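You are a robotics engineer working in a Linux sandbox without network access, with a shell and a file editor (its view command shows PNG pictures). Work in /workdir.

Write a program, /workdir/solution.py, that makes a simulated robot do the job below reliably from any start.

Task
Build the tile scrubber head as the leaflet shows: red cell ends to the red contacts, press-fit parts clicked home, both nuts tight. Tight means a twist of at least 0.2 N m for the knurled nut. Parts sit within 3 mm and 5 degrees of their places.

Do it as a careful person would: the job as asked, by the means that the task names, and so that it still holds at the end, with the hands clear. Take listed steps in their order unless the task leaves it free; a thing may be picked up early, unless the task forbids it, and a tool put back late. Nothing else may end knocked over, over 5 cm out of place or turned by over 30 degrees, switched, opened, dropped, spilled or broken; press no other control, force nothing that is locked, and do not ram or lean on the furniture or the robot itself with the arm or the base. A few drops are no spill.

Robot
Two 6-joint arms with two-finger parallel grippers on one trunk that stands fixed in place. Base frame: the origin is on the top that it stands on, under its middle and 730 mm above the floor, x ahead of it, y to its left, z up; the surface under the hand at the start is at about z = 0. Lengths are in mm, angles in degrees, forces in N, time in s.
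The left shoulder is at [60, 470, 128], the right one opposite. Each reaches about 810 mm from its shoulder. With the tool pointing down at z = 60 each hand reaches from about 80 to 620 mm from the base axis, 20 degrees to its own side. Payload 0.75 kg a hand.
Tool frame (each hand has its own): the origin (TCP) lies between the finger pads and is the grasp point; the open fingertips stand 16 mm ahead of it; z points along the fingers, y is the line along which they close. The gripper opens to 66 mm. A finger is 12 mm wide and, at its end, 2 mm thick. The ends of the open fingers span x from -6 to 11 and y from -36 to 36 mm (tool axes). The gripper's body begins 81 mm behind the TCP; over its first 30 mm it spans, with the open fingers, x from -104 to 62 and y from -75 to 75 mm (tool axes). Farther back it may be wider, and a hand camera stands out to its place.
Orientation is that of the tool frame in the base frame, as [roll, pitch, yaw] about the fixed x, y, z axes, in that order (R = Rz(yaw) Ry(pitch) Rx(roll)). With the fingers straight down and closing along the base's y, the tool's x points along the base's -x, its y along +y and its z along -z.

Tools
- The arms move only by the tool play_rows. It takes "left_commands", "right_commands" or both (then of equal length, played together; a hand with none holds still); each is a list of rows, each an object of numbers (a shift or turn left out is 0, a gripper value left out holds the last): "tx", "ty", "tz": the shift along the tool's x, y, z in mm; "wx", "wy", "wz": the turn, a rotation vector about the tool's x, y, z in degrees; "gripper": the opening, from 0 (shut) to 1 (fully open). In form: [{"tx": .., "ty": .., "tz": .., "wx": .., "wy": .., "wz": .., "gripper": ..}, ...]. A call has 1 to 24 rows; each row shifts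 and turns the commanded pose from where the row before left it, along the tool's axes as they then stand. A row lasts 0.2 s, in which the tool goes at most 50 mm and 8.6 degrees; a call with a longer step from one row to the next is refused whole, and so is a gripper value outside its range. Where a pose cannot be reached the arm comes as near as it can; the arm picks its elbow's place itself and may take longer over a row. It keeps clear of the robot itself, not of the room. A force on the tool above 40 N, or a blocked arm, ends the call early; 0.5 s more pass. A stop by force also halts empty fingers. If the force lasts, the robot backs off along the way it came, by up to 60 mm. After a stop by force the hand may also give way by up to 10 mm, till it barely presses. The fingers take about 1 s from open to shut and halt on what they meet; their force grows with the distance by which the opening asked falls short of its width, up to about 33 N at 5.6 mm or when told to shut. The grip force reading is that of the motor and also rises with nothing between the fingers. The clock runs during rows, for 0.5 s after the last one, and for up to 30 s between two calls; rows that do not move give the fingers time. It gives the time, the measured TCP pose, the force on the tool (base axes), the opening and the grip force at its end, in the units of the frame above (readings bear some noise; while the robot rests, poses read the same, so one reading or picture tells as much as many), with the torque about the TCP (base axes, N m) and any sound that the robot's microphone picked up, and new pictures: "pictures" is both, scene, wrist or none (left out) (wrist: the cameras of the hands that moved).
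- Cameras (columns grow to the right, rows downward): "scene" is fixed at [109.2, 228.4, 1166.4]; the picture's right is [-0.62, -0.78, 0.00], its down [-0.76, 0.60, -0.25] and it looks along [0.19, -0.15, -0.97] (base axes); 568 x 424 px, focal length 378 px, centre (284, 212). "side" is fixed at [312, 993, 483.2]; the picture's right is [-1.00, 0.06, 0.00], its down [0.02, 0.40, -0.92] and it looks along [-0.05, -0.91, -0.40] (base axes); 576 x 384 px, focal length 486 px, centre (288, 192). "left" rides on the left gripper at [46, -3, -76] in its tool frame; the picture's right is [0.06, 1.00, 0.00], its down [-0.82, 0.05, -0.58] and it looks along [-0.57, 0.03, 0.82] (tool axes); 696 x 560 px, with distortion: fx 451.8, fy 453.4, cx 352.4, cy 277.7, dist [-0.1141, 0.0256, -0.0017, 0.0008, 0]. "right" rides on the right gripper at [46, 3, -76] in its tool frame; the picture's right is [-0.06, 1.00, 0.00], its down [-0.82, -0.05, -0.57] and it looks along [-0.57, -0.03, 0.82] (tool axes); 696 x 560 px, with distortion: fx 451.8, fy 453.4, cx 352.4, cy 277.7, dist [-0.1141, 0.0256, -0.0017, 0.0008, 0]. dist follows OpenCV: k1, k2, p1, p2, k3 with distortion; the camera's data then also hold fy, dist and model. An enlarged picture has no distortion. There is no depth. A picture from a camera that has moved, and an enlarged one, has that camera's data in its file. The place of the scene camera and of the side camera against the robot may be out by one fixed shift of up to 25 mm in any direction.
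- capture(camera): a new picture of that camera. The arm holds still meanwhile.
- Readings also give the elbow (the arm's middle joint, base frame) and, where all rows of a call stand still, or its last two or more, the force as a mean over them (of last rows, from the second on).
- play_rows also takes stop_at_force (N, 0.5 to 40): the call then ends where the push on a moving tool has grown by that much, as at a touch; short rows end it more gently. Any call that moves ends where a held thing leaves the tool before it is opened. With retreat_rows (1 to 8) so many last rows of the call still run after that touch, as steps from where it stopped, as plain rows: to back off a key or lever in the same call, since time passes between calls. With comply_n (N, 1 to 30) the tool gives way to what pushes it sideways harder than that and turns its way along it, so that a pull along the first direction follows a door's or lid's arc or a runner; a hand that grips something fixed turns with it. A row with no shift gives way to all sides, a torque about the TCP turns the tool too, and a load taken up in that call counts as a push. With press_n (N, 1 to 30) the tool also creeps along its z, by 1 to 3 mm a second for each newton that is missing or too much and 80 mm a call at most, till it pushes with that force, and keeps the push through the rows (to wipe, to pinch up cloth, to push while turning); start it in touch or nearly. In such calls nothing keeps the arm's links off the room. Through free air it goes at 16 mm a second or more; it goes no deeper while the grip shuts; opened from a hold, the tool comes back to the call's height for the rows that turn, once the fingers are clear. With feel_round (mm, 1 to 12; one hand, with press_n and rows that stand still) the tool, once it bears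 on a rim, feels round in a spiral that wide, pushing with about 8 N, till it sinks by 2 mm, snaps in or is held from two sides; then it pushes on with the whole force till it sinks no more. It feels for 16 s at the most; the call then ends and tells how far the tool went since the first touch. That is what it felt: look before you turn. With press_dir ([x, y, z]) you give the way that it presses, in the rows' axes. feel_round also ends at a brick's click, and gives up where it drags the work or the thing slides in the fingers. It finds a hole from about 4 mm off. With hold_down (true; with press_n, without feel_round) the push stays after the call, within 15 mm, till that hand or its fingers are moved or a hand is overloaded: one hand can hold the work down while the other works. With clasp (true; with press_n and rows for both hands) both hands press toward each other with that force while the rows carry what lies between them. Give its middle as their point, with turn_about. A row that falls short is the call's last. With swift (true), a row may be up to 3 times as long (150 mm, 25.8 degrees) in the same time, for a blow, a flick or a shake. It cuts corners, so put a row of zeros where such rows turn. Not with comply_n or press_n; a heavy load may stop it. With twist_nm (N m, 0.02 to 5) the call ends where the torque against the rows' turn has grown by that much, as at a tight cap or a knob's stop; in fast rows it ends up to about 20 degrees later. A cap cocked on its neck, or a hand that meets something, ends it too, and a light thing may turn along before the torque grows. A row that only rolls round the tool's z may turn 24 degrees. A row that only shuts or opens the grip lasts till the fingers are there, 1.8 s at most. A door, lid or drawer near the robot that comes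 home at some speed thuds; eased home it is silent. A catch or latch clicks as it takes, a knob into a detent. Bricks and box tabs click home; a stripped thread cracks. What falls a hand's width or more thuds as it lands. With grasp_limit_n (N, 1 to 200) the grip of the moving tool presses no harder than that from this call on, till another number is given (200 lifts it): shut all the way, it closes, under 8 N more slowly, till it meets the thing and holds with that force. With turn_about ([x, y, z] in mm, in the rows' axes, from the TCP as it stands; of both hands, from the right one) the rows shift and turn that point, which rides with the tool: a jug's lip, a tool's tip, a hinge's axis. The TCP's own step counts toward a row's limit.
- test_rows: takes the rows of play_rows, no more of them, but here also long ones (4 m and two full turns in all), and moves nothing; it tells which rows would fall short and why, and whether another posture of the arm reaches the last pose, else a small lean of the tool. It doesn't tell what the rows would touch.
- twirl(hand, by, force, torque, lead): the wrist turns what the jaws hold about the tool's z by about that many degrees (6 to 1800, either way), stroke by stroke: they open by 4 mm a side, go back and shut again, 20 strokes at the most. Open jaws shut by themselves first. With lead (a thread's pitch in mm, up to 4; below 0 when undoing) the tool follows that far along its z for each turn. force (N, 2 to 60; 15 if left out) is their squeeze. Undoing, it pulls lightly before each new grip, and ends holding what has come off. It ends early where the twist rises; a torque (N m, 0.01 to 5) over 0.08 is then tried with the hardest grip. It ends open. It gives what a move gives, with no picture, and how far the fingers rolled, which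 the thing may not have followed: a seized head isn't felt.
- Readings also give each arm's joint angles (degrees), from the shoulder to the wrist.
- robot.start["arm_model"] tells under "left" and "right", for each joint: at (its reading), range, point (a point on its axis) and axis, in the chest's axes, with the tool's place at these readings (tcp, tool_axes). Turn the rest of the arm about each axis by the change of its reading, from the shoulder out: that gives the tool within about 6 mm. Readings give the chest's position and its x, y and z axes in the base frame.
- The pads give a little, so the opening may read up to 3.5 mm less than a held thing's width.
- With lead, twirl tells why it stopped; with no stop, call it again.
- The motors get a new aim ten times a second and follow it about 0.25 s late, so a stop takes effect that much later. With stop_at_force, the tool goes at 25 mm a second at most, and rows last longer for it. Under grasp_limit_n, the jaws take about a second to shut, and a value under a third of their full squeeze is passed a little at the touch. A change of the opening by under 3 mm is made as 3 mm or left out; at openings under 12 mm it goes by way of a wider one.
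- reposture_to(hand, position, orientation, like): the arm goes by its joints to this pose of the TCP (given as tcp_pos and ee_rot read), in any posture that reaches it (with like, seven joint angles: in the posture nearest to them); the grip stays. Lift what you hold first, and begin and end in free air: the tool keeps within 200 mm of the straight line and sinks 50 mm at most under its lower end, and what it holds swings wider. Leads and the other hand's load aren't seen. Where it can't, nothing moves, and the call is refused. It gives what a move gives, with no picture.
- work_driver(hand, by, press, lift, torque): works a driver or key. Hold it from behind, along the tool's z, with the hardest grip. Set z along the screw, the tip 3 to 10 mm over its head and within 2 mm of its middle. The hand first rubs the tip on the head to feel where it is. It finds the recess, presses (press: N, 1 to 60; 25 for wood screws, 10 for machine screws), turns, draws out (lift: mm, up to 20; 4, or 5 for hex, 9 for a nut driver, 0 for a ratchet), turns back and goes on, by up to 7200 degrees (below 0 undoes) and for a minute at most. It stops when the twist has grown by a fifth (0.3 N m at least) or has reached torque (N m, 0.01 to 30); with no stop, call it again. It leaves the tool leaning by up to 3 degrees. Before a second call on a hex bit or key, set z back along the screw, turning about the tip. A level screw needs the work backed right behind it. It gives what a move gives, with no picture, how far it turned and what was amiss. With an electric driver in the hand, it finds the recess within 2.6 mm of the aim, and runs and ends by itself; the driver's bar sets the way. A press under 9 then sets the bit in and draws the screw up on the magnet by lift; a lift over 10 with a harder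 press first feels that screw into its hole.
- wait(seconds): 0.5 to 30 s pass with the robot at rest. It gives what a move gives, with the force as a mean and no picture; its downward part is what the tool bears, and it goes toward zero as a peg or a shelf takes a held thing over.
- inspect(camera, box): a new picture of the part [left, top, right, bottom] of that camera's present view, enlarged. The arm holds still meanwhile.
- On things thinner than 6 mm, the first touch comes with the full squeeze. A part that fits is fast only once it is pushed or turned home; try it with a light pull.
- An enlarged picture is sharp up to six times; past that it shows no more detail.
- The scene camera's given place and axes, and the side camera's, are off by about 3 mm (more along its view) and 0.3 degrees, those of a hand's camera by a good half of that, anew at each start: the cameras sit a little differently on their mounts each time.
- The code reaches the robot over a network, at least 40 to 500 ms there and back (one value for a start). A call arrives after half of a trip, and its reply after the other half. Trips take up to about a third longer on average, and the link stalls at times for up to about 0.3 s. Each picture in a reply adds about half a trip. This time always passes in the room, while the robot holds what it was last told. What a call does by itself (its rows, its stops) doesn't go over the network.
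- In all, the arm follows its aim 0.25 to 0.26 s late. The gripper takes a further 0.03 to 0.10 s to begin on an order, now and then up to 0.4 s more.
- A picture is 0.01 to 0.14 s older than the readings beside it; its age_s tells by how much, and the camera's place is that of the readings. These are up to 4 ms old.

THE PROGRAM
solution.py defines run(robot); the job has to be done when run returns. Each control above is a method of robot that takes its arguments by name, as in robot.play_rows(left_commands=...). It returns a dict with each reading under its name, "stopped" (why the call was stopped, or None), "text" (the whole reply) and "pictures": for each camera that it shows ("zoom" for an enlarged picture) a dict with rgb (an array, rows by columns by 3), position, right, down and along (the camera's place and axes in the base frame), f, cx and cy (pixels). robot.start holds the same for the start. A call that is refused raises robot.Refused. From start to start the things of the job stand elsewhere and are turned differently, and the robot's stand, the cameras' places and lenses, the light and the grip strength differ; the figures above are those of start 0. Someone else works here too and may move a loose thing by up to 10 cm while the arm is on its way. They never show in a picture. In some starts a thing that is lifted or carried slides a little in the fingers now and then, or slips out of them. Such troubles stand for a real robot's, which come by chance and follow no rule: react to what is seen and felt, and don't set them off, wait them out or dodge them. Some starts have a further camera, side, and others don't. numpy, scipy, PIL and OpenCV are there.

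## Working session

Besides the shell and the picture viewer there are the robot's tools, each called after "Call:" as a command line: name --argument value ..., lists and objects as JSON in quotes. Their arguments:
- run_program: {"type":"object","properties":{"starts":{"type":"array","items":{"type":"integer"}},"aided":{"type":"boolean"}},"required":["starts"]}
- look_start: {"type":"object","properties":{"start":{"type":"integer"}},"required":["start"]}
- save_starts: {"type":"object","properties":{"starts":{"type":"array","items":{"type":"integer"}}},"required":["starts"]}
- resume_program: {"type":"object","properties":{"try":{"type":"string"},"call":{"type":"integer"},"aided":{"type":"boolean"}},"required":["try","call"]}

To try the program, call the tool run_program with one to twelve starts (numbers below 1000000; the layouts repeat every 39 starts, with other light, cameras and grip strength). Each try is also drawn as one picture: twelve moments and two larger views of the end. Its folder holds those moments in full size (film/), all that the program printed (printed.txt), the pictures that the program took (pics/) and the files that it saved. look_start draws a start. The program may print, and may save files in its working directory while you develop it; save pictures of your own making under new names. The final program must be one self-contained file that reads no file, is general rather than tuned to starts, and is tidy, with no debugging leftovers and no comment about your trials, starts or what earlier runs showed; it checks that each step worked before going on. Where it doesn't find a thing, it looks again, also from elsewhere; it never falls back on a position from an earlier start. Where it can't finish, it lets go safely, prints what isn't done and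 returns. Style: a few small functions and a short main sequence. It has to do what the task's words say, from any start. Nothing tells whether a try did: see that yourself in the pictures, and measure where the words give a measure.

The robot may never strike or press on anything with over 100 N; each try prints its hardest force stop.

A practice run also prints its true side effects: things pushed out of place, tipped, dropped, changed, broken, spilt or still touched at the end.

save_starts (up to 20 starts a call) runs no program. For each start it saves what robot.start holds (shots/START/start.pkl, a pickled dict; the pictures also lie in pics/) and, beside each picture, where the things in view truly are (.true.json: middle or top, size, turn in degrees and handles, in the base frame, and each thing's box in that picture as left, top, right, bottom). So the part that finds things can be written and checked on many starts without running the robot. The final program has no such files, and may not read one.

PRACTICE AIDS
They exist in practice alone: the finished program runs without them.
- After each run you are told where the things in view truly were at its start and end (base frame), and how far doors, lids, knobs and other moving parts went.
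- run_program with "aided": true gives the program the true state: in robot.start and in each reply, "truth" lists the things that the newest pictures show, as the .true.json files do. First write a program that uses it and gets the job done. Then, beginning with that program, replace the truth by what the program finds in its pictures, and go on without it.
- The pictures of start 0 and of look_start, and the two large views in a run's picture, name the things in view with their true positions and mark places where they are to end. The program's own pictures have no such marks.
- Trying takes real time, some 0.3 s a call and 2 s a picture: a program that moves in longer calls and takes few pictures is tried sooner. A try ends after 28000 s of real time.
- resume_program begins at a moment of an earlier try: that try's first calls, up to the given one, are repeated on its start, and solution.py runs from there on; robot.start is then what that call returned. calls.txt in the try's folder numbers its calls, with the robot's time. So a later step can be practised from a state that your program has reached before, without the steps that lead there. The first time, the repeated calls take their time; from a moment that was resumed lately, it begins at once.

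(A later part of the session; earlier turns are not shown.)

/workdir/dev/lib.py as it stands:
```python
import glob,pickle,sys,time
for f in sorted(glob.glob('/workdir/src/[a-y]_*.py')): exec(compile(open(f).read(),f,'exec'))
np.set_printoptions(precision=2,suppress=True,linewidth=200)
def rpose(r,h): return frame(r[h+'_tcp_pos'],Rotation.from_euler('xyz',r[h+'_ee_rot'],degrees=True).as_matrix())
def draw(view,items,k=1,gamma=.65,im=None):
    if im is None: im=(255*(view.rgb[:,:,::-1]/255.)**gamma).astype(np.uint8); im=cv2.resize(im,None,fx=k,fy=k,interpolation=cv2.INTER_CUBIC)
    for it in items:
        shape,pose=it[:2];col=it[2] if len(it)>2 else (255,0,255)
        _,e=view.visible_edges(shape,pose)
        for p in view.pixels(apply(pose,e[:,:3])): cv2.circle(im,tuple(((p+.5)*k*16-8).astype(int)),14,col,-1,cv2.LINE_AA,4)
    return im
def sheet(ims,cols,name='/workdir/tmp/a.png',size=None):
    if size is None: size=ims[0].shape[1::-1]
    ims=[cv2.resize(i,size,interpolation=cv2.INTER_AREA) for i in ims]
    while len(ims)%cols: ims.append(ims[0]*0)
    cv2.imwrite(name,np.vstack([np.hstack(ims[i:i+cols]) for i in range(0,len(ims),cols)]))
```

```bash
cd /workdir; tail -qn1 runs/012_start*/trace.txt | cut -c1-260; grep -n "PART\|SETBACK\|STOPPED\|GAVE\|HEARD\|SEATED\|survey\|Error" runs/012_start*/trace.txt | sed 's/runs.012_start//; s/.trace.txt//' | cut -c1-150
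```

```text
 172  483.6 END cpu 52 wall 2732 [[[-0.13, -2.5, -1.12, 0.03, 0.22, -0.35], [0.14, 0.44, 0.02, 0.42, 0.62, 0.23]], [[-0.14, -2.28, -0.91, -0.08, -0.22, -0.1], [0.17, -0.43, 0.08, 0.22, 0.45, 0.18]]]
 196  504.1 END cpu 58 wall 2398 [[[-0.2, -2.38, -0.73, -0.1, -0.09, -0.21], [0.11, -0.27, 0.04, 0.21, 0.29, 0.11]], [[-0.05, -2.2, -0.7, -0.08, 0.0, -0.22], [0.13, -0.45, 0.04, 0.11, 0.32, 0.4]]]
 111  299.2 END cpu 50 wall 1508 [[[-0.35, -2.64, -0.69, -0.16, -0.25, -0.18], [0.11, -0.21, 0.07, 0.3, 0.17, 0.06]], [[-0.16, -2.61, -0.84, -0.2, -0.37, -0.5], [0.28, -0.74, 0.02, 0.3, 0.15, 0.29]]]
 153  447.9 END cpu 59 wall 1734 [[[-0.11, -2.23, -0.94, -0.15, -0.09, -0.25], [0.17, 0.09, 0.08, 0.1, 0.15, 0.14]], [[-0.25, -2.06, -0.9, -0.21, -0.13, -0.19], [0.03, -0.32, -0.01, 0.17, 0.27, -0.02]]]
 115  311.0 END cpu 25 wall 1543 [[[-0.15, -2.26, -0.74, -0.18, -0.18, -0.16], [0.11, -0.37, 0.03, 0.12, 0.11, 0.12]], [[-0.15, -2.55, -0.92, -0.21, -0.13, -0.05], [0.29, -0.48, -0.1, 0.06, 0.18, 0.29]]]
 100  264.3 END cpu 36 wall 937 [[[-0.12, -2.4, -0.62, -0.06, -0.27, -0.19], [0.19, -0.43, 0.25, 0.09, 0.1, 0.17]], [[-0.14, -2.87, -0.83, -0.19, -0.19, -0.35], [0.07, -0.03, 0.06, 0.25, 0.32, 0.25]]]
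  70  210.9 END cpu 26 wall 740 [[[-0.17, -2.42, -0.64, -0.16, -0.22, -0.09], [0.12, -0.89, -0.02, 0.18, 0.28, 0.08]], [[-0.18, -2.59, -0.84, -0.2, -0.2, -0.29], [0.19, 0.06, 0.01, 0.28, 0.25, 0.19]]]
 155  328.8 END cpu 65 wall 1184 [[[-0.16, -2.33, -0.56, -0.17, -0.43, -0.16], [0.17, -0.35, -0.06, 0.17, 0.26, 0.14]], [[-0.15, -2.7, -0.76, -0.22, -0.11, 0.06], [0.25, -0.56, 0.17, 0.11, 0.27, 0.38]]]
 139  353.8 END cpu 68 wall 1240 [[[-0.25, -2.31, -0.64, -0.14, -0.17, -0.28], [0.11, -0.23, 0.05, 0.14, 0.17, 0.12]], [[-0.11, -2.24, -0.79, -0.2, -0.11, -0.3], [0.13, -0.19, 0.04, 0.19, 0.12, 0.21]]]
0:1:  15    5.6 survey origin [392.9   5.1  17. ] missing []
0:9:  27   69.2 PART sole plate [ 0.   0.  59.4] cpu 14
0:11:  31   83.5 SETBACK in approach the part is not where it was seen
0:13:  48   94.8 survey origin [392.9   5.1  17. ] missing ['sole plate']
0:14:  48   94.8 PART sole plate [ 0.   0.  59.4] cpu 23
0:15:  61   94.8 survey origin [392.9   5.1  17. ] missing ['sole plate']
0:17:  68  144.5 SETBACK in approach the part is not where it was seen
0:18:  68  144.5 GAVE UP the part is not where it was seen
0:20:  85  155.9 survey origin [392.9   5.1  17. ] missing ['sole plate']
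0:21:  85  155.9 PART knurled nut [-56.    0.   62.4] cpu 44
0:52: 103  219.3   SEATED s0.72 [ 0.3 -0.1  7.   0.7  0.3 -0. ]
0:56: 105  230.6   SEATED s0.72 [ 0.2 -0.1  6.   0.8  0.3  0. ]
0:60: 107  239.9   SEATED s0.70 [ 0.2 -0.1  5.1  0.7  0.3 -0. ]
0:64: 109  249.7   SEATED s0.24 [-0.2  0.   1.7  0.6 -0.9 -0. ]
0:68: 111  259.5   SEATED s0.24 [-0.1  0.1  0.8  0.2 -1.2 -0. ]
0:72: 113  268.2   SEATED s0.68 [ 0.1 -0.1  2.5  0.7  0.1  0. ]
0:76: 115  277.6   SEATED s0.68 [ 0.2 -0.2  1.9  0.6  0.  -0. ]
0:77: 116  281.4 STOPPED stopped in row 7 (right hand): the torque grew by the amount asked; the commanded pose is now the measured one
0:81: 117  283.8   SEATED s0.17 [ 0.   0.1  1.  -0.7  0.5 -0. ]
0:82: 118  285.4 STOPPED stopped in row 1 (right hand): the force on the tool passed its limit at 40 N (the readings are from after the stop); the com
0:86: 120  292.6 STOPPED stopped in row 15 (right hand): the held thing left the tool; the commanded pose is now the measured one
0:90: 121  295.5   SEATED s0.68 [-0.  -0.1  1.6  0.3  0.2  0. ]
0:91: 123  298.4 PART knurled nut [56.   0.  62.4] cpu 48
0:131: 146  363.7   SEATED s0.64 [-0.1 -0.1  6.9  0.4 -0.3 -0. ]
0:135: 148  375.3   SEATED s0.64 [-0.2 -0.1  6.1  0.   0.   0. ]
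0:136: 149  380.4 STOPPED stopped in row 12 (left hand): the arm was blocked (hand on something outside); the commanded pose is now the measured one
0:140: 150  383.3   SEATED s0.64 [-0.  -0.   5.9  0.3 -0.1 -0. ]
0:144: 152  393.8   SEATED s0.63 [-0.   0.   5.   0.3  0.  -0. ]
0:145: 153  399.5 STOPPED stopped in row 12 (left hand): the arm was blocked (hand on something outside); the commanded pose is now the measured one
0:149: 154  402.4   SEATED s0.38 [-0.   0.2  2.1 -0.7 -0.3 -0. ]
0:153: 156  413.5   SEATED s0.54 [-0.   0.2  3.3  0.1 -0.4  0. ]
0:157: 158  423.6   SEATED s0.68 [-0.1  0.   3.5  0.4 -0.3  0. ]
0:158: 159  428.8 STOPPED stopped in row 11 (left hand): the torque grew by the amount asked; the commanded pose is now the measured one
0:162: 160  431.8   SEATED s0.64 [-0.1  0.   3.   0.1 -0.4 -0. ]
0:166: 162  441.6   SEATED s0.64 [-0.1 -0.   2.5  0.2 -0.3  0. ]
0:167: 163  448.7 STOPPED stopped in row 12 (left hand): the held thing left the tool; the commanded pose is now the measured one
0:171: 164  453.1   SEATED s0.69 [-0.1 -0.2  2.   1.4  0.2  0. ]
0:178: 168  469.5   SEATED s0.81 [ 0.1  0.   3.3  1.8 -1.3 -0. ]
1:1:  15    5.5 survey origin [395.5 -41.9  17. ] missing []
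1:8:  25   58.6 PART sole plate [ 0.   0.  59.4] cpu 13
1:12:  29   70.5 SETBACK in pick the part has moved
1:14:  46   81.1 survey origin [395.5 -41.9  17. ] missing []
1:15:  46   81.1 PART sole plate [ 0.   0.  59.4] cpu 24
1:19:  49  101.0 SETBACK in pick the part has moved
1:20:  49  101.0 GAVE UP the part has moved
1:22:  66  111.3 survey origin [395.5 -41.9  17. ] missing []
1:23:  66  111.3 PART knurled nut [-56.    0.   62.4] cpu 33
1:36:  83  183.6 SETBACK in approach the part is not seen the same way twice
1:38: 100  196.5 survey origin [395.5 -41.9  17. ] missing []
1:39: 100  196.5 PART knurled nut [-56.    0.   62.4] cpu 49
1:73: 128  289.5   SEATED s0.69 [ 0.1  0.2  7.1 -0.2 -0.1  0. ]
1:77: 130  300.3   SEATED s0.70 [ 0.1  0.2  6.3 -0.  -0.1  0. ]
1:81: 132  309.9   SEATED s0.69 [ 0.1  0.1  5.3  0.2 -0.1 -0. ]
1:85: 134  321.1   SEATED s0.22 [ 0.1  0.   1.3 -0.7  0.9 -0. ]
1:89: 136  330.3   SEATED s0.23 [ 0.  -0.1  0.8  0.8  0.4 -0. ]
1:93: 138  339.5   SEATED s0.68 [ 0.1  0.1  2.8  0.2 -0.   0. ]
1:97: 140  348.5   SEATED s0.66 [ 0.2  0.1  2.1 -0.1 -0.1  0. ]
1:98: 141  352.0 STOPPED stopped in row 6 (right hand): the torque grew by the amount asked; the commanded pose is now the measured one
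1:102: 142  354.6   SEATED s0.18 [-0.   0.1 -0.1 -1.2 -0.4 -0. ]
1:103: 143  356.7 STOPPED stopped in row 3 (right hand): the held thing left the tool; the commanded pose is now the measured one
1:115: 153  370.1 STOPPED stopped in row 4 (right hand): the held thing left the tool; the commanded pose is now the measured one
1:124: 159  379.9   SEATED s0.73 [ 0.   0.1  2.  -0.   1.  -0. ]
1:125: 161  382.6 PART knurled nut [56.   0.  62.4] cpu 55
1:153: 178  428.1   SEATED s0.76 [-0.1  0.   7.6  0.2  0.8 -0. ]
1:157: 180  438.7   SEATED s0.75 [-0.1  0.1  6.7 -0.1  0.9  0. ]
1:161: 182  449.0   SEATED s0.23 [ 0.   0.   3.6 -0.7 -0.5  0. ]
1:165: 184  460.0   SEATED s0.22 [-0.1  0.1  2.2 -0.4 -0.8 -0. ]
1:169: 186  469.8   SEATED s0.19 [-0.1 -0.1  0.8  1.1 -0.7  0. ]
1:171: 188  478.1 STOPPED stopped in row 12 (right hand): the arm was blocked (hand on something outside); the commanded pose is now the measured one
1:174: 188  478.1   SEATED s0.16 [ 0.   0.   0.2 -0.2  0.7  0. ]
1:175: 189  481.8 STOPPED stopped in row 9 (right hand): the torque grew by the amount asked; the commanded pose is now the measured one
1:177: 190  484.6 STOPPED stopped in row 6 (right hand): the force on the tool passed its limit at 40 N (the readings are from after the stop); the co
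1:180: 190  484.6   SEATED s0.22 [ 0.   0.1  0.8 -0.2  0.7  0. ]
1:185: 192  493.4   SEATED s0.66 [ 0.1 -0.   2.2 -0.1 -0.2  0. ]
13:1:  15    5.8 survey origin [351.4 -40.4  17. ] missing []
13:8:  26   72.5 PART motor [26.9 18.   7.5] cpu 15
13:23:  44  128.9 STOPPED stopped in row 10 (right hand): the held thing left the tool; the commanded pose is now the measured one
13:24:  44  128.9 SETBACK in line_up stopped in row 10 (right hand): the held thing left the tool; the commanded pose is now the measured one
13:26:  61  143.8 survey origin [351.4 -40.4  17. ] missing ['brush ring']
13:27:  61  143.8 PART motor [26.9 18.   7.5] cpu 29
13:29:  63  172.3 SETBACK in approach the part is not where it was seen
13:30:  63  172.3 GAVE UP the part is not where it was seen
13:32:  80  184.8 survey origin [351.4 -40.4  17. ] missing ['brush ring']
13:33:  80  184.8 PART cell [-43.   87.5  38.8] cpu 45
13:52:  90  233.8 HEARD snap
13:55:  90  233.8 SETBACK in press_home the part does not go home
13:57:  92  238.6 PART cell [-43.   87.5  38.8] cpu 46
13:104: 109  291.9 SETBACK in enter the part does not go into its seat
13:105: 109  291.9 GAVE UP the part does not go into its seat
13:106: 110  298.1 HEARD pop
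2:1:  11    5.5 survey origin [388.9   7.8  17. ] missing ['brush lock']
2:8:  22   59.9 PART idler gear [ 0.  18.  42.6] cpu 13
2:10:  25   71.5 SETBACK in approach the part is not where it was seen
2:12:  38   82.9 survey origin [388.9   7.8  17. ] missing ['brush lock', 'idler gear']
2:13:  38   82.9 PART idler gear [ 0.  18.  42.6] cpu 23
2:40:  53  133.8   SEATED s0.48 [-0.3  0.6  2.  -0.  -0.   0. ]
2:41:  53  133.8 PART idler gear [  0.  -18.   42.6] cpu 25
2:42:  64  141.3 survey origin [388.9   7.8  17. ] missing ['brush lock', 'idler gear']
2:63:  87  241.6   SEATED s0.45 [-0.3  0.7  1.6 -0.1  0.1 -0. ]
2:64:  87  241.6 PART knurled nut [-56.    0.   62.4] cpu 48
2:114: 131  361.8   SEATED s0.54 [ 0.  -0.1  7.5  0.6  0.5  0. ]
2:118: 133  373.7   SEATED s0.48 [ 0.1  0.1  5.5 -1.2  0.3  0. ]
2:122: 135  383.6   SEATED s0.45 [-0.1  0.1  4.4 -1.2  0.5  0. ]
2:126: 137  394.4   SEATED s0.16 [ 0.1 -0.1  1.4  0.4  0.4 -0. ]
2:130: 139  405.5   SEATED s0.19 [ 0.   0.   1.1 -0.5  0.4  0. ]
2:134: 141  414.7   SEATED s0.43 [ 0.   0.1  1.8 -1.2  0.3  0. ]
2:135: 142  417.2 STOPPED stopped in row 3 (left hand): the torque grew by the amount asked; the commanded pose is now the measured one
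2:139: 143  419.1   SEATED s0.52 [ 0.1  0.1  1.6 -1.5 -0.1  0. ]
2:140: 144  423.4 STOPPED stopped in row 4 (left hand): the torque grew by the amount asked; the commanded pose is now the measured one
2:144: 145  425.3   SEATED s0.50 [ 0.1  0.1  1.5 -1.4 -0.4  0. ]
2:145: 146  428.2 STOPPED stopped in row 3 (left hand): the torque grew by the amount asked; the commanded pose is now the measured one
2:149: 147  429.7   SEATED s0.53 [ 0.1  0.1  1.4 -1.1 -0.5  0. ]
2:150: 148  432.5 STOPPED stopped in row 5 (left hand): the torque grew by the amount asked; the commanded pose is now the measured one
2:155: 149  435.2   SEATED s0.53 [ 0.1 -0.   1.3 -0.4 -0.4 -0. ]
3:1:  14    5.4 survey origin [396.9   1.5  17. ] missing []
3:8:  25   59.5 PART fuse [44.  78.  27.5] cpu 13
3:69:  81  222.2 HEARD snap
3:75:  82  224.7   SEATED s0.77 [ 0.1  0.4 -0.3 -0.3 -0.4  0.3]
3:76:  82  224.7 PART control module [ 44.  -55.   27.5] cpu 22
3:118: 105  288.8 SETBACK in enter the part does not go into its seat
3:120: 107  292.9 PART control module [ 44.  -55.   27.5] cpu 24
3:136: 113  304.6 HEARD snap
3:142: 114  307.1   SEATED s0.77 [-0.  -0.5 -0.8 -1.  -0.3 -0.5]
6:1:  11    5.9 survey origin [399.2  -0.2  17. ] missing []
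6:8:  22   68.1 PART fuse [44.  78.  27.5] cpu 13
6:53:  59  179.1 HEARD snap
6:59:  60  182.4   SEATED s0.77 [-0.  -1.3 -2.2 -1.1 -0.  -0.6]
6:60:  60  182.4 PART cell [-43.   87.5  38.8] cpu 18
6:77:  71  209.5 HEARD snap
6:82:  72  212.7   SEATED s0.66 [-0.1 -0.2  0.8 -0.2 -0.   0.3]
6:83:  72  212.7 PART idler gear [ 0.  18.  42.6] cpu 19
6:87:  74  220.3 SETBACK in pick the part has moved
6:89:  86  231.0 survey origin [399.2  -0.2  17. ] missing []
6:90:  86  231.0 PART idler gear [ 0.  18.  42.6] cpu 27
6:94:  88  253.3 SETBACK in pick the part has moved
6:95:  88  253.3 GAVE UP the part has moved
6:97: 100  264.3 survey origin [399.2  -0.2  17. ] missing []
7:1:  13    6.0 survey origin [390.8 -45.8  17. ] missing []
7:8:  23   70.8 PART drive gear [ 0.  60.  42.6] cpu 13
7:10:  25   80.1 SETBACK in approach the part is not where it was seen
7:12:  39   90.9 survey origin [390.8 -45.8  17. ] missing []
7:13:  39   90.9 PART drive gear [ 0.  60.  42.6] cpu 22
7:28:  49  144.3   SEATED s0.64 [ 0.2  0.1  2.5  0.3 -0.1  0. ]
7:29:  49  144.3 PART drive gear [  0.  -60.   42.6] cpu 24
7:53:  62  183.9 SETBACK in press_home the part does not go home
7:55:  64  189.3 PART drive gear [  0.  -60.   42.6] cpu 25
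7:68:  68  202.5 SETBACK in press_home the part does not go home
7:69:  68  202.5 GAVE UP the part does not go home
8:1:  15    5.6 survey origin [403.7  -1.3  17. ] missing []
8:8:  26   62.0 PART drive gear [ 0.  60.  42.6] cpu 13
8:31:  40  101.7   SEATED s0.56 [ 0.4 -0.4  2.4  0.5 -0.1  0. ]
8:32:  40  101.7 PART drive gear [  0.  -60.   42.6] cpu 14
8:53:  51  130.8   SEATED s0.57 [-0.   0.5  2.3  0.1 -0.1 -0. ]
8:54:  51  130.8 PART sole plate [ 0.   0.  59.4] cpu 16
8:58:  54  138.9 SETBACK in pick the part has moved
8:60:  69  148.7 survey origin [403.7  -1.3  17. ] missing []
8:61:  69  148.7 PART sole plate [ 0.   0.  59.4] cpu 27
8:65:  72  171.1 SETBACK in pick the part has moved
8:66:  72  171.1 GAVE UP the part has moved
8:68:  87  181.0 survey origin [403.7  -1.3  17. ] missing []
8:69:  87  181.0 PART driving disc [  0.  -60.   64.4] cpu 37
8:103: 105  240.6   SEATED s0.20 [ -0.5  -1.1 -12.    5.8   2.3   0. ]
8:104: 105  240.6 PART brush ring [  0.  -60.   67.4] cpu 41
8:137: 121  280.7   SEATED s0.25 [  0.7   1.6 -12.9   0.5   0.1  -0. ]
8:138: 121  280.7 PART brush lock [  0.  -60.   80.3] cpu 45
8:140: 124  293.9 SETBACK in approach no hand can take the part where it lies
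8:142: 139  302.6 survey origin [403.7  -1.3  17. ] missing []
8:143: 139  302.6 PART brush lock [  0.  -60.   80.3] cpu 55
8:145: 140  320.2 SETBACK in approach no hand can take the part where it lies
8:146: 140  320.2 GAVE UP no hand can take the part where it lies
8:148: 155  328.8 survey origin [403.7  -1.3  17. ] missing []
9:1:  12    5.8 survey origin [405.3   9.   17. ] missing []
9:8:  23   63.4 PART motor [26.9 18.   7.5] cpu 13
9:11:  27   82.9 SETBACK in approach the part is not where it was seen
9:13:  40   95.3 survey origin [405.3   9.   17. ] missing ['motor']
9:14:  40   95.3 PART motor [26.9 18.   7.5] cpu 24
9:15:  49   95.3 survey origin [405.3   9.   17. ] missing ['motor']
9:23:  59  148.7 STOPPED stopped in row 1 (left hand): the force on the tool passed its limit at 46 N (the readings are from after the stop); the comm
9:24:  59  148.7 SETBACK in set_fingers stopped in row 1 (left hand): the force on the tool passed its limit at 46 N (the readings are from after the 
9:25:  59  148.7 GAVE UP stopped in row 1 (left hand): the force on the tool passed its limit at 46 N (the readings are from after the stop); the comm
9:27:  72  162.9 survey origin [405.3   9.   17. ] missing []
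9:28:  72  162.9 PART idler gear [ 0.  18.  42.6] cpu 46
9:37:  80  198.2 SETBACK in pick the fingers missed the part
9:39:  93  210.5 survey origin [405.3   9.   17. ] missing []
9:40:  93  210.5 PART idler gear [ 0.  18.  42.6] cpu 56
9:62: 104  258.0   SEATED s0.57 [-0.4  0.5  1.6  0.2 -0.5 -0. ]
9:63: 104  258.0 PART idler gear [  0.  -18.   42.6] cpu 59
9:83: 114  285.9   SEATED s0.55 [-0.2  0.5  1.5  0.1 -0.5 -0. ]
9:84: 114  285.9 PART pinion [26.9 18.  42.6] cpu 61
9:112: 127  318.9 STOPPED stopped in row 3 (left hand): the force on the tool passed its limit at 40 N (the readings are from after the stop); the com
9:113: 127  318.9 SETBACK in dip stopped in row 3 (left hand): the force on the tool passed its limit at 40 N (the readings are from after the stop); 
9:115: 129  323.6 PART pinion [26.9 18.  42.6] cpu 64
9:140: 137  343.2   SEATED s0.24 [ -0.7   7.1 -23.5   3.4   3.7   0. ]
```

```bash
cd /workdir && for s in 0 1 8; do grep -n "sight sole\| grip" runs/012_start$s/trace.txt | grep -A1 "sole" | head -12 | cut -c1-170; done; python3 dev/ev.py 012:0:29,31,68 012:1:27,29 012:8:53,54,71,72 full
```

```text
10:  31   83.5   sight sole plate False T m0.05 s0.07 tilt 0 [-128.3  372.3   11.5] moved [0. 0. 0.] arm [0. 0. 0. 0. 0. 0.]
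16:  68  144.5   sight sole plate False T m0.17 s0.22 tilt 0 [-127.4  373.3   11.5] moved [0. 0. 0.] arm [0. 0. 0. 0. 0. 0.]
23:  86  175.0  grip right w26 tooltilt 8 q [ 58.   7. 120.   0.  49. -36.]
9:  28   68.3   sight sole plate True T m0.27 s0.23 tilt 0 [-129.2  370.2   11.7] moved [-0.9 -1.   0.2] arm [-1.5 -1.2 -2.1 -0.3  0.2  0. ]
10:  28   68.3  grip left w6 tooltilt 30 q [ 34.  14. 116.   0.  80.   7.]
11:  29   70.5   sight sole plate False  m0.07 s0.10 tilt 0 [-129.2  370.2   11.7] moved [0. 0. 0.] arm [0. 0. 0. 0. 0. 0.]
16:  48   98.8   sight sole plate True T m0.24 s0.21 tilt 0 [-129.8  369.7   11.6] moved [-1.6 -1.5  0.1] arm [-0.8 -0.8 -1.2 -0.2  0.1  0. ]
17:  48   98.8  grip left w6 tooltilt 30 q [ 34.  14. 116.   0.  81.   7.]
18:  49  101.0   sight sole plate False  m0.08 s0.12 tilt 0 [-129.8  369.7   11.6] moved [0. 0. 0.] arm [0. 0. 0. 0. 0. 0.]
25:  68  129.3  grip right w26 tooltilt 45 q [ 68.  35.  93.  63.  31. -89.]
55:  53  136.4   sight sole plate True T m0.11 s0.14 tilt 0 [-124.3  319.6   11.6] moved [ 0.8 -0.2  0.1] arm [ 0.2 -0.4 -0.6 -0.1 -0.1  0. ]
56:  53  136.4  grip left w6 tooltilt 8 q [ 33.  -2. 131.   4.  59.  -6.]
57:  54  138.9   sight sole plate False  m0.09 s0.29 tilt 0 [-124.3  319.6   11.6] moved [0. 0. 0.] arm [0. 0. 0. 0. 0. 0.]
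62:  71  168.5   sight sole plate True T m0.08 s0.15 tilt 0 [-124.4  319.2   11.6] moved [ 0.7 -0.5  0.1] arm [ 0.2 -0.4 -0.4 -0.1 -0.1  0. ]
63:  71  168.5  grip left w6 tooltilt 8 q [ 33.  -2. 131.   4.  59.  -6.]
64:  72  171.1   sight sole plate False  m0.23 s0.64 tilt 0 [-124.4  319.2   11.6] moved [0. 0. 0.] arm [0. 0. 0. 0. 0. 0.]
71:  89  203.9  grip right w39 tooltilt 0 q [ 44.  12. 113.   2.  55. 135.]Traceback (most recent call last):
  File "/workdir/dev/ev.py", line 36, in <module>
    a=[x for x in sys.argv[1:] if x!='full'];show(a,*((3,620) if 'full' in sys.argv else (5,360)),full='full' in sys.argv)
                                             ~~~~^^^^^^^^^^^^^^^^^^^^^^^^^^^^^^^^^^^^^^^^^^^^^^^^^^^^^^^^^^^^^^^^^^^^^^^^^
  File "/workdir/dev/ev.py", line 29, in show
    e=E[-1];v=R.view(e);items=[(KINDS[n].shape,p) for n,p in e['items']]
      ~^^^^
IndexError: list index out of range
```

View /workdir/tmp/a.png

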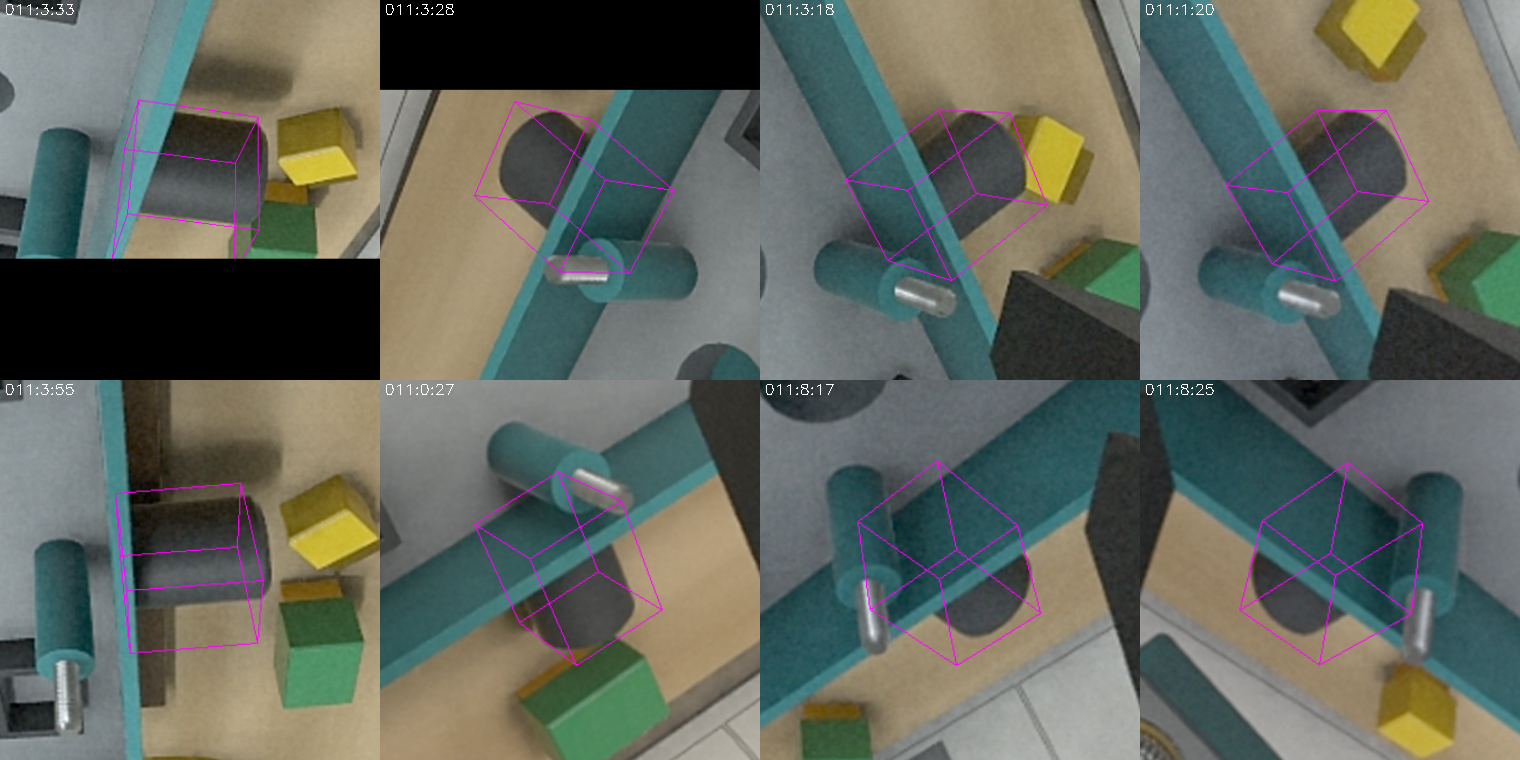

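```bash
cd /workdir && python3 dev/ev.py 012:0:31,68 012:1:28,29 012:8:53,54,71,72 full
```

```text
(no output)
```

View /workdir/tmp/a.png

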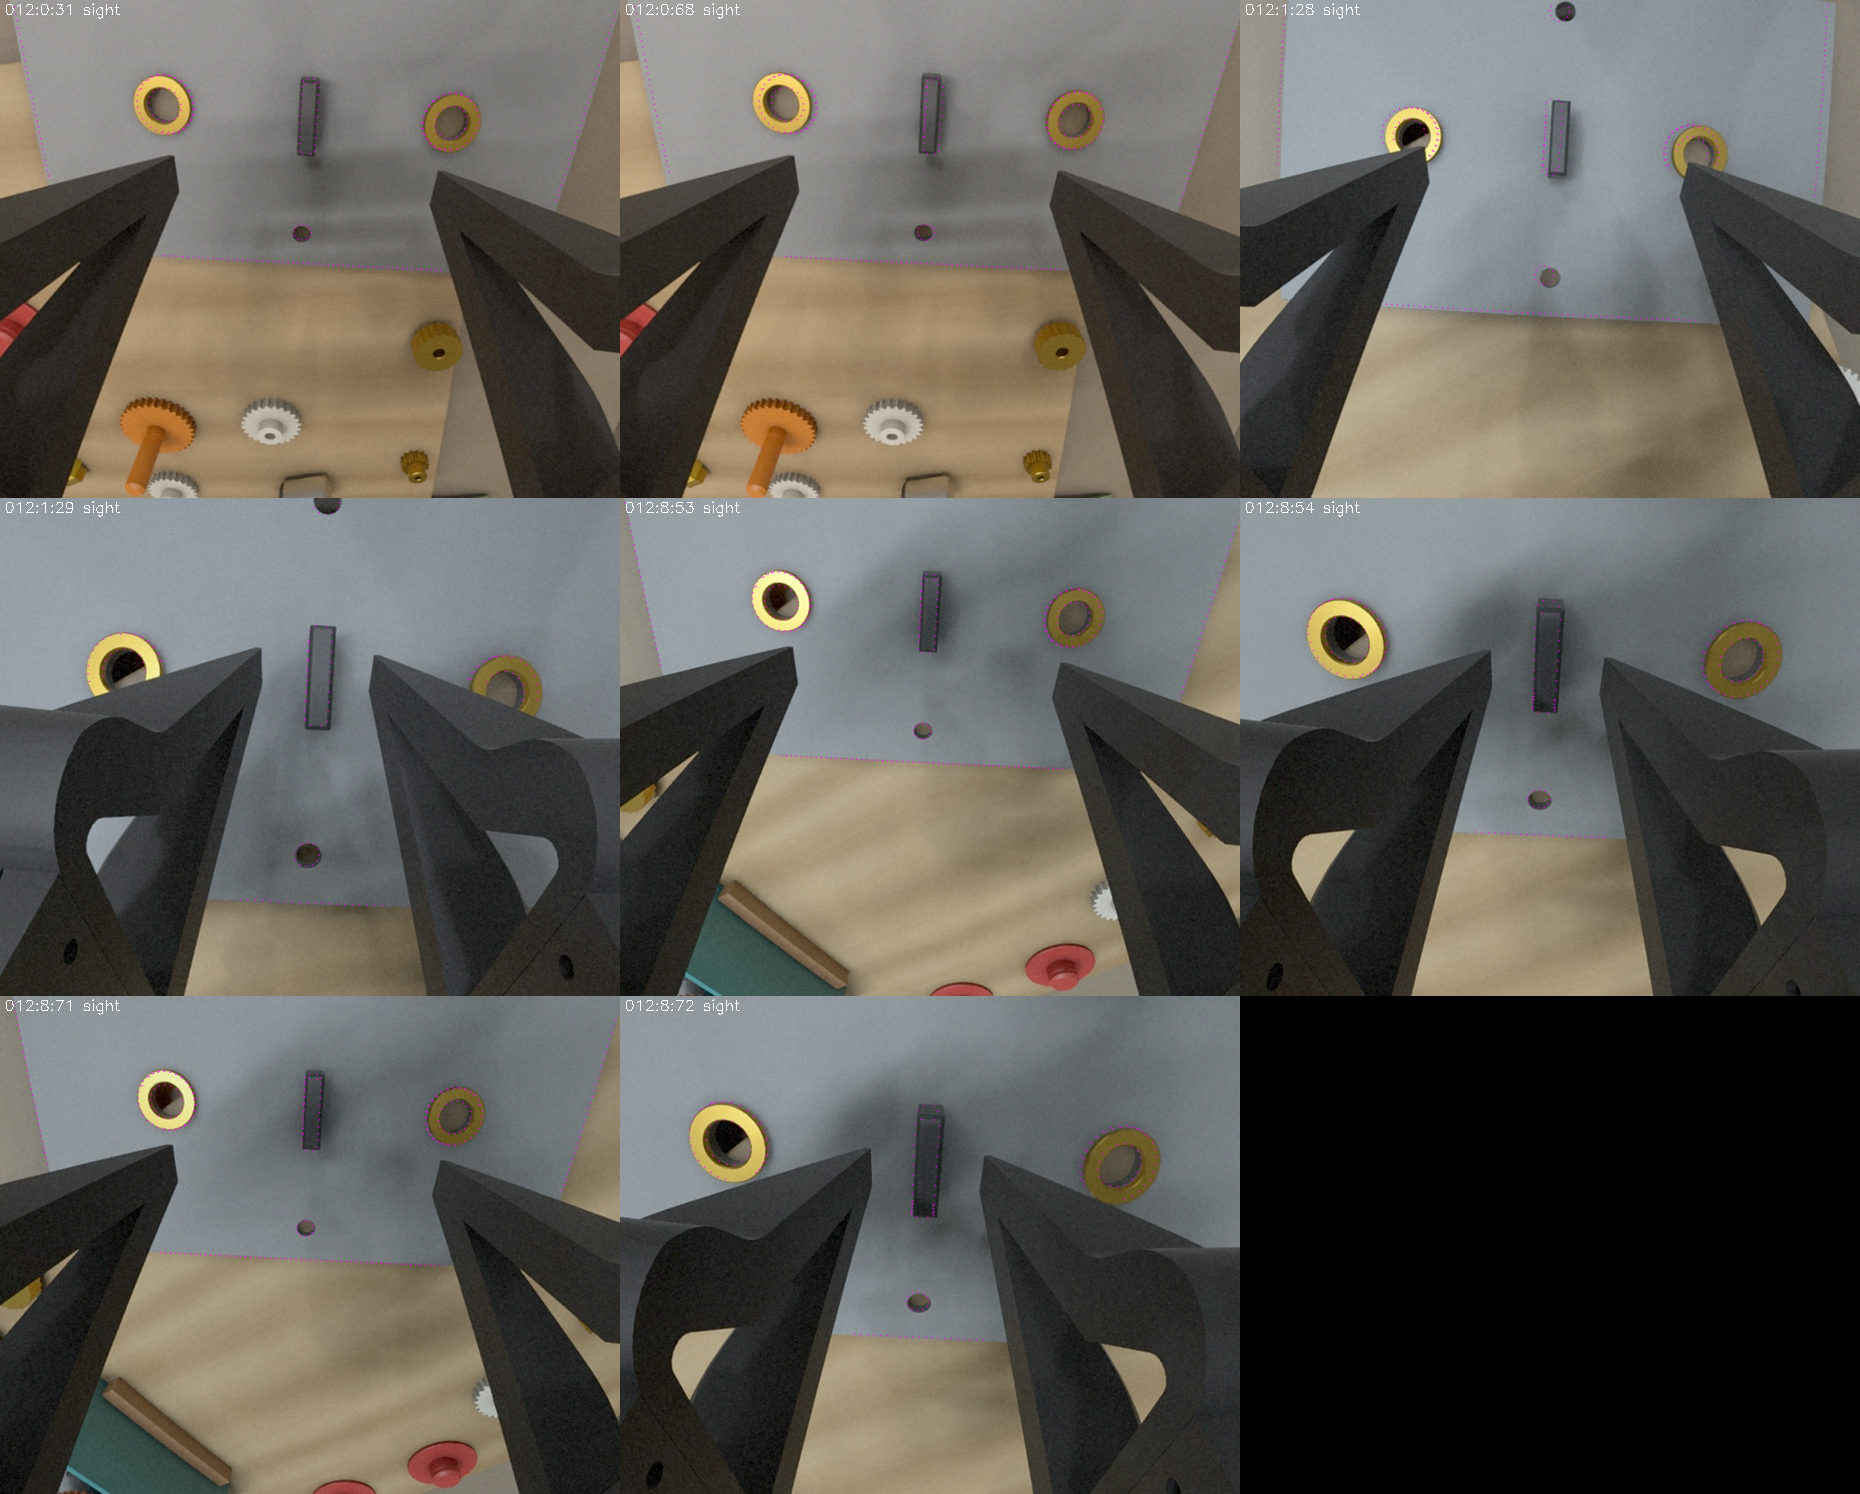

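```bash
cd /workdir && grep -n "sight.*False" runs/012_start*/trace.txt | grep -v sole | sed 's/runs.012_start//; s/.trace.txt//' | cut -c1-130; grep -n "sight" runs/012_start{6,9}/trace.txt | grep "idler\|motor" | sed 's/runs.012_start//; s/.trace.txt//' | cut -c1-170;  python3 dev/ev.py 012:13:63 012:2:25 012:6:73,74 012:7:25 012:9:26,27,56,57 full
```

```text
13:28:  63  172.3   sight motor False T m0.20 s0.31 tilt 90 [-105.9   -6.7   14. ] moved [0. 0. 0.] arm [0. 0. 0. 0. 0. 0.]
2:9:  25   71.5   sight idler gear False T m-0.19 s0.22 tilt 38 [-172.4  287.4    0.4] moved [0. 0. 0.] arm [0. 0. 0. 0. 0. 0.]
6:86:  74  220.3   sight idler gear False  m-1.01 s0.14 tilt 0 [ 77.8 408.4   7.2] moved [0. 0. 0.] arm [0. 0. 0. 0. 0. 0.]
6:93:  88  253.3   sight idler gear False  m-0.95 s0.15 tilt 0 [ 77.4 408.2   7.2] moved [0. 0. 0.] arm [0. 0. 0. 0. 0. 0.]
7:9:  25   80.1   sight drive gear False T m0.36 s0.75 tilt 0 [ 60.8 191.   24.6] moved [0. 0. 0.] arm [0. 0. 0. 0. 0. 0.]
9:10:  27   82.9   sight motor False T m0.14 s0.29 tilt 90 [148.5 359.5  14.1] moved [0. 0. 0.] arm [0. 0. 0. 0. 0. 0.]
6:84:  73  217.5   sight idler gear True T m1.27 s0.67 tilt 0 [ 77.8 408.4   7.2] moved [-1.6  0.1  0.2] arm [-1.4  0.1 -2.6  0.1  0.4 -0. ]
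6:86:  74  220.3   sight idler gear False  m-1.01 s0.14 tilt 0 [ 77.8 408.4   7.2] moved [0. 0. 0.] arm [0. 0. 0. 0. 0. 0.]
6:91:  87  250.4   sight idler gear True T m0.96 s0.66 tilt 0 [ 77.4 408.2   7.2] moved [-2.  -0.2  0.2] arm [-1.3  0.  -2.5  0.1  0.4 -0. ]
6:93:  88  253.3   sight idler gear False  m-0.95 s0.15 tilt 0 [ 77.4 408.2   7.2] moved [0. 0. 0.] arm [0. 0. 0. 0. 0. 0.]
9:9:  26   77.7   sight motor True T m0.79 s0.62 tilt 90 [148.5 359.5  14.1] moved [ 4.9  1.2 -8.2] arm [ 0.1  1.4 -2.5  0.1  0.2  0. ]
9:10:  27   82.9   sight motor False T m0.14 s0.29 tilt 90 [148.5 359.5  14.1] moved [0. 0. 0.] arm [0. 0. 0. 0. 0. 0.]
9:16:  52  135.0   sight motor True T m0.36 s0.12 tilt 105 [-38.8  88.3  57.5] moved [12.9 -2.9  3.7] arm [0. 0. 0. 0. 0. 0.]
9:18:  53  138.3   sight motor True  m0.50 s0.16 tilt 108 [-44.6  85.5  54.6] moved [-5.8 -2.8 -2.9] arm [0. 0. 0. 0. 0. 0.]
9:29:  73  180.3   sight idler gear True T m0.59 s0.64 tilt 0 [ 57.8 334.6   7.2] moved [-2.7 -0.7  0.1] arm [-1.2 -0.  -2.3  0.1  0.4  0. ]
9:30:  74  186.8   sight idler gear True T m1.57 s0.68 tilt 0 [ 57.9 334.4   7.1] moved [ 0.1 -0.1 -0. ] arm [-0.8 -0.  -1.7  0.1  0.3  0. ]
9:32:  75  189.6   sight idler gear True  m0.85 s0.65 tilt 0 [ 58.6 335.    7.1] moved [ 0.7  0.6 -0.1] arm [-0.1  0.1 -0.5  0.   0.  -0. ]
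9:41:  94  227.6   sight idler gear True T m0.89 s0.65 tilt 0 [ 57.7 334.5   7.1] moved [-3.1 -1.2  0.1] arm [-0.9  0.  -1.5  0.1  0.3  0. ]
9:42:  95  233.3   sight idler gear True T m1.55 s0.67 tilt 0 [ 57.9 334.8   7.1] moved [0.2 0.3 0. ] arm [-0.5  0.  -1.3  0.1  0.2 -0. ]
9:44:  96  236.2   sight idler gear True  m0.51 s0.57 tilt 0 [ 58.6 335.    7. ] moved [ 0.7  0.3 -0.1] arm [-0.  -0.  -0.4  0.   0.  -0. ]
9:64: 105  262.8   sight idler gear True T m1.56 s0.69 tilt 0 [ 73.1 429.4   7.1] moved [-2.5 -1.1  0.1] arm [-0.6 -0.  -1.   0.   0.2  0. ]
9:66: 106  266.0   sight idler gear True  m0.69 s0.58 tilt 0 [ 73.6 429.8   7.1] moved [ 0.6  0.4 -0. ] arm [ 0.2  0.1 -0.2  0.1 -0.  -0. ]Traceback (most recent call last):
  File "/workdir/dev/ev.py", line 36, in <module>
    a=[x for x in sys.argv[1:] if x!='full'];show(a,*((3,620) if 'full' in sys.argv else (5,360)),full='full' in sys.argv)
                                             ~~~~^^^^^^^^^^^^^^^^^^^^^^^^^^^^^^^^^^^^^^^^^^^^^^^^^^^^^^^^^^^^^^^^^^^^^^^^^
  File "/workdir/dev/ev.py", line 29, in show
    e=E[-1];v=R.view(e);items=[(KINDS[n].shape,p) for n,p in e['items']]
      ~^^^^
IndexError: list index out of range
```

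```bash
cd /workdir && python3 dev/ev.py 012:13:63 012:2:25 012:6:73,74 012:7:25 012:9:26,27,52,96 full
```

```text
(no output)
```

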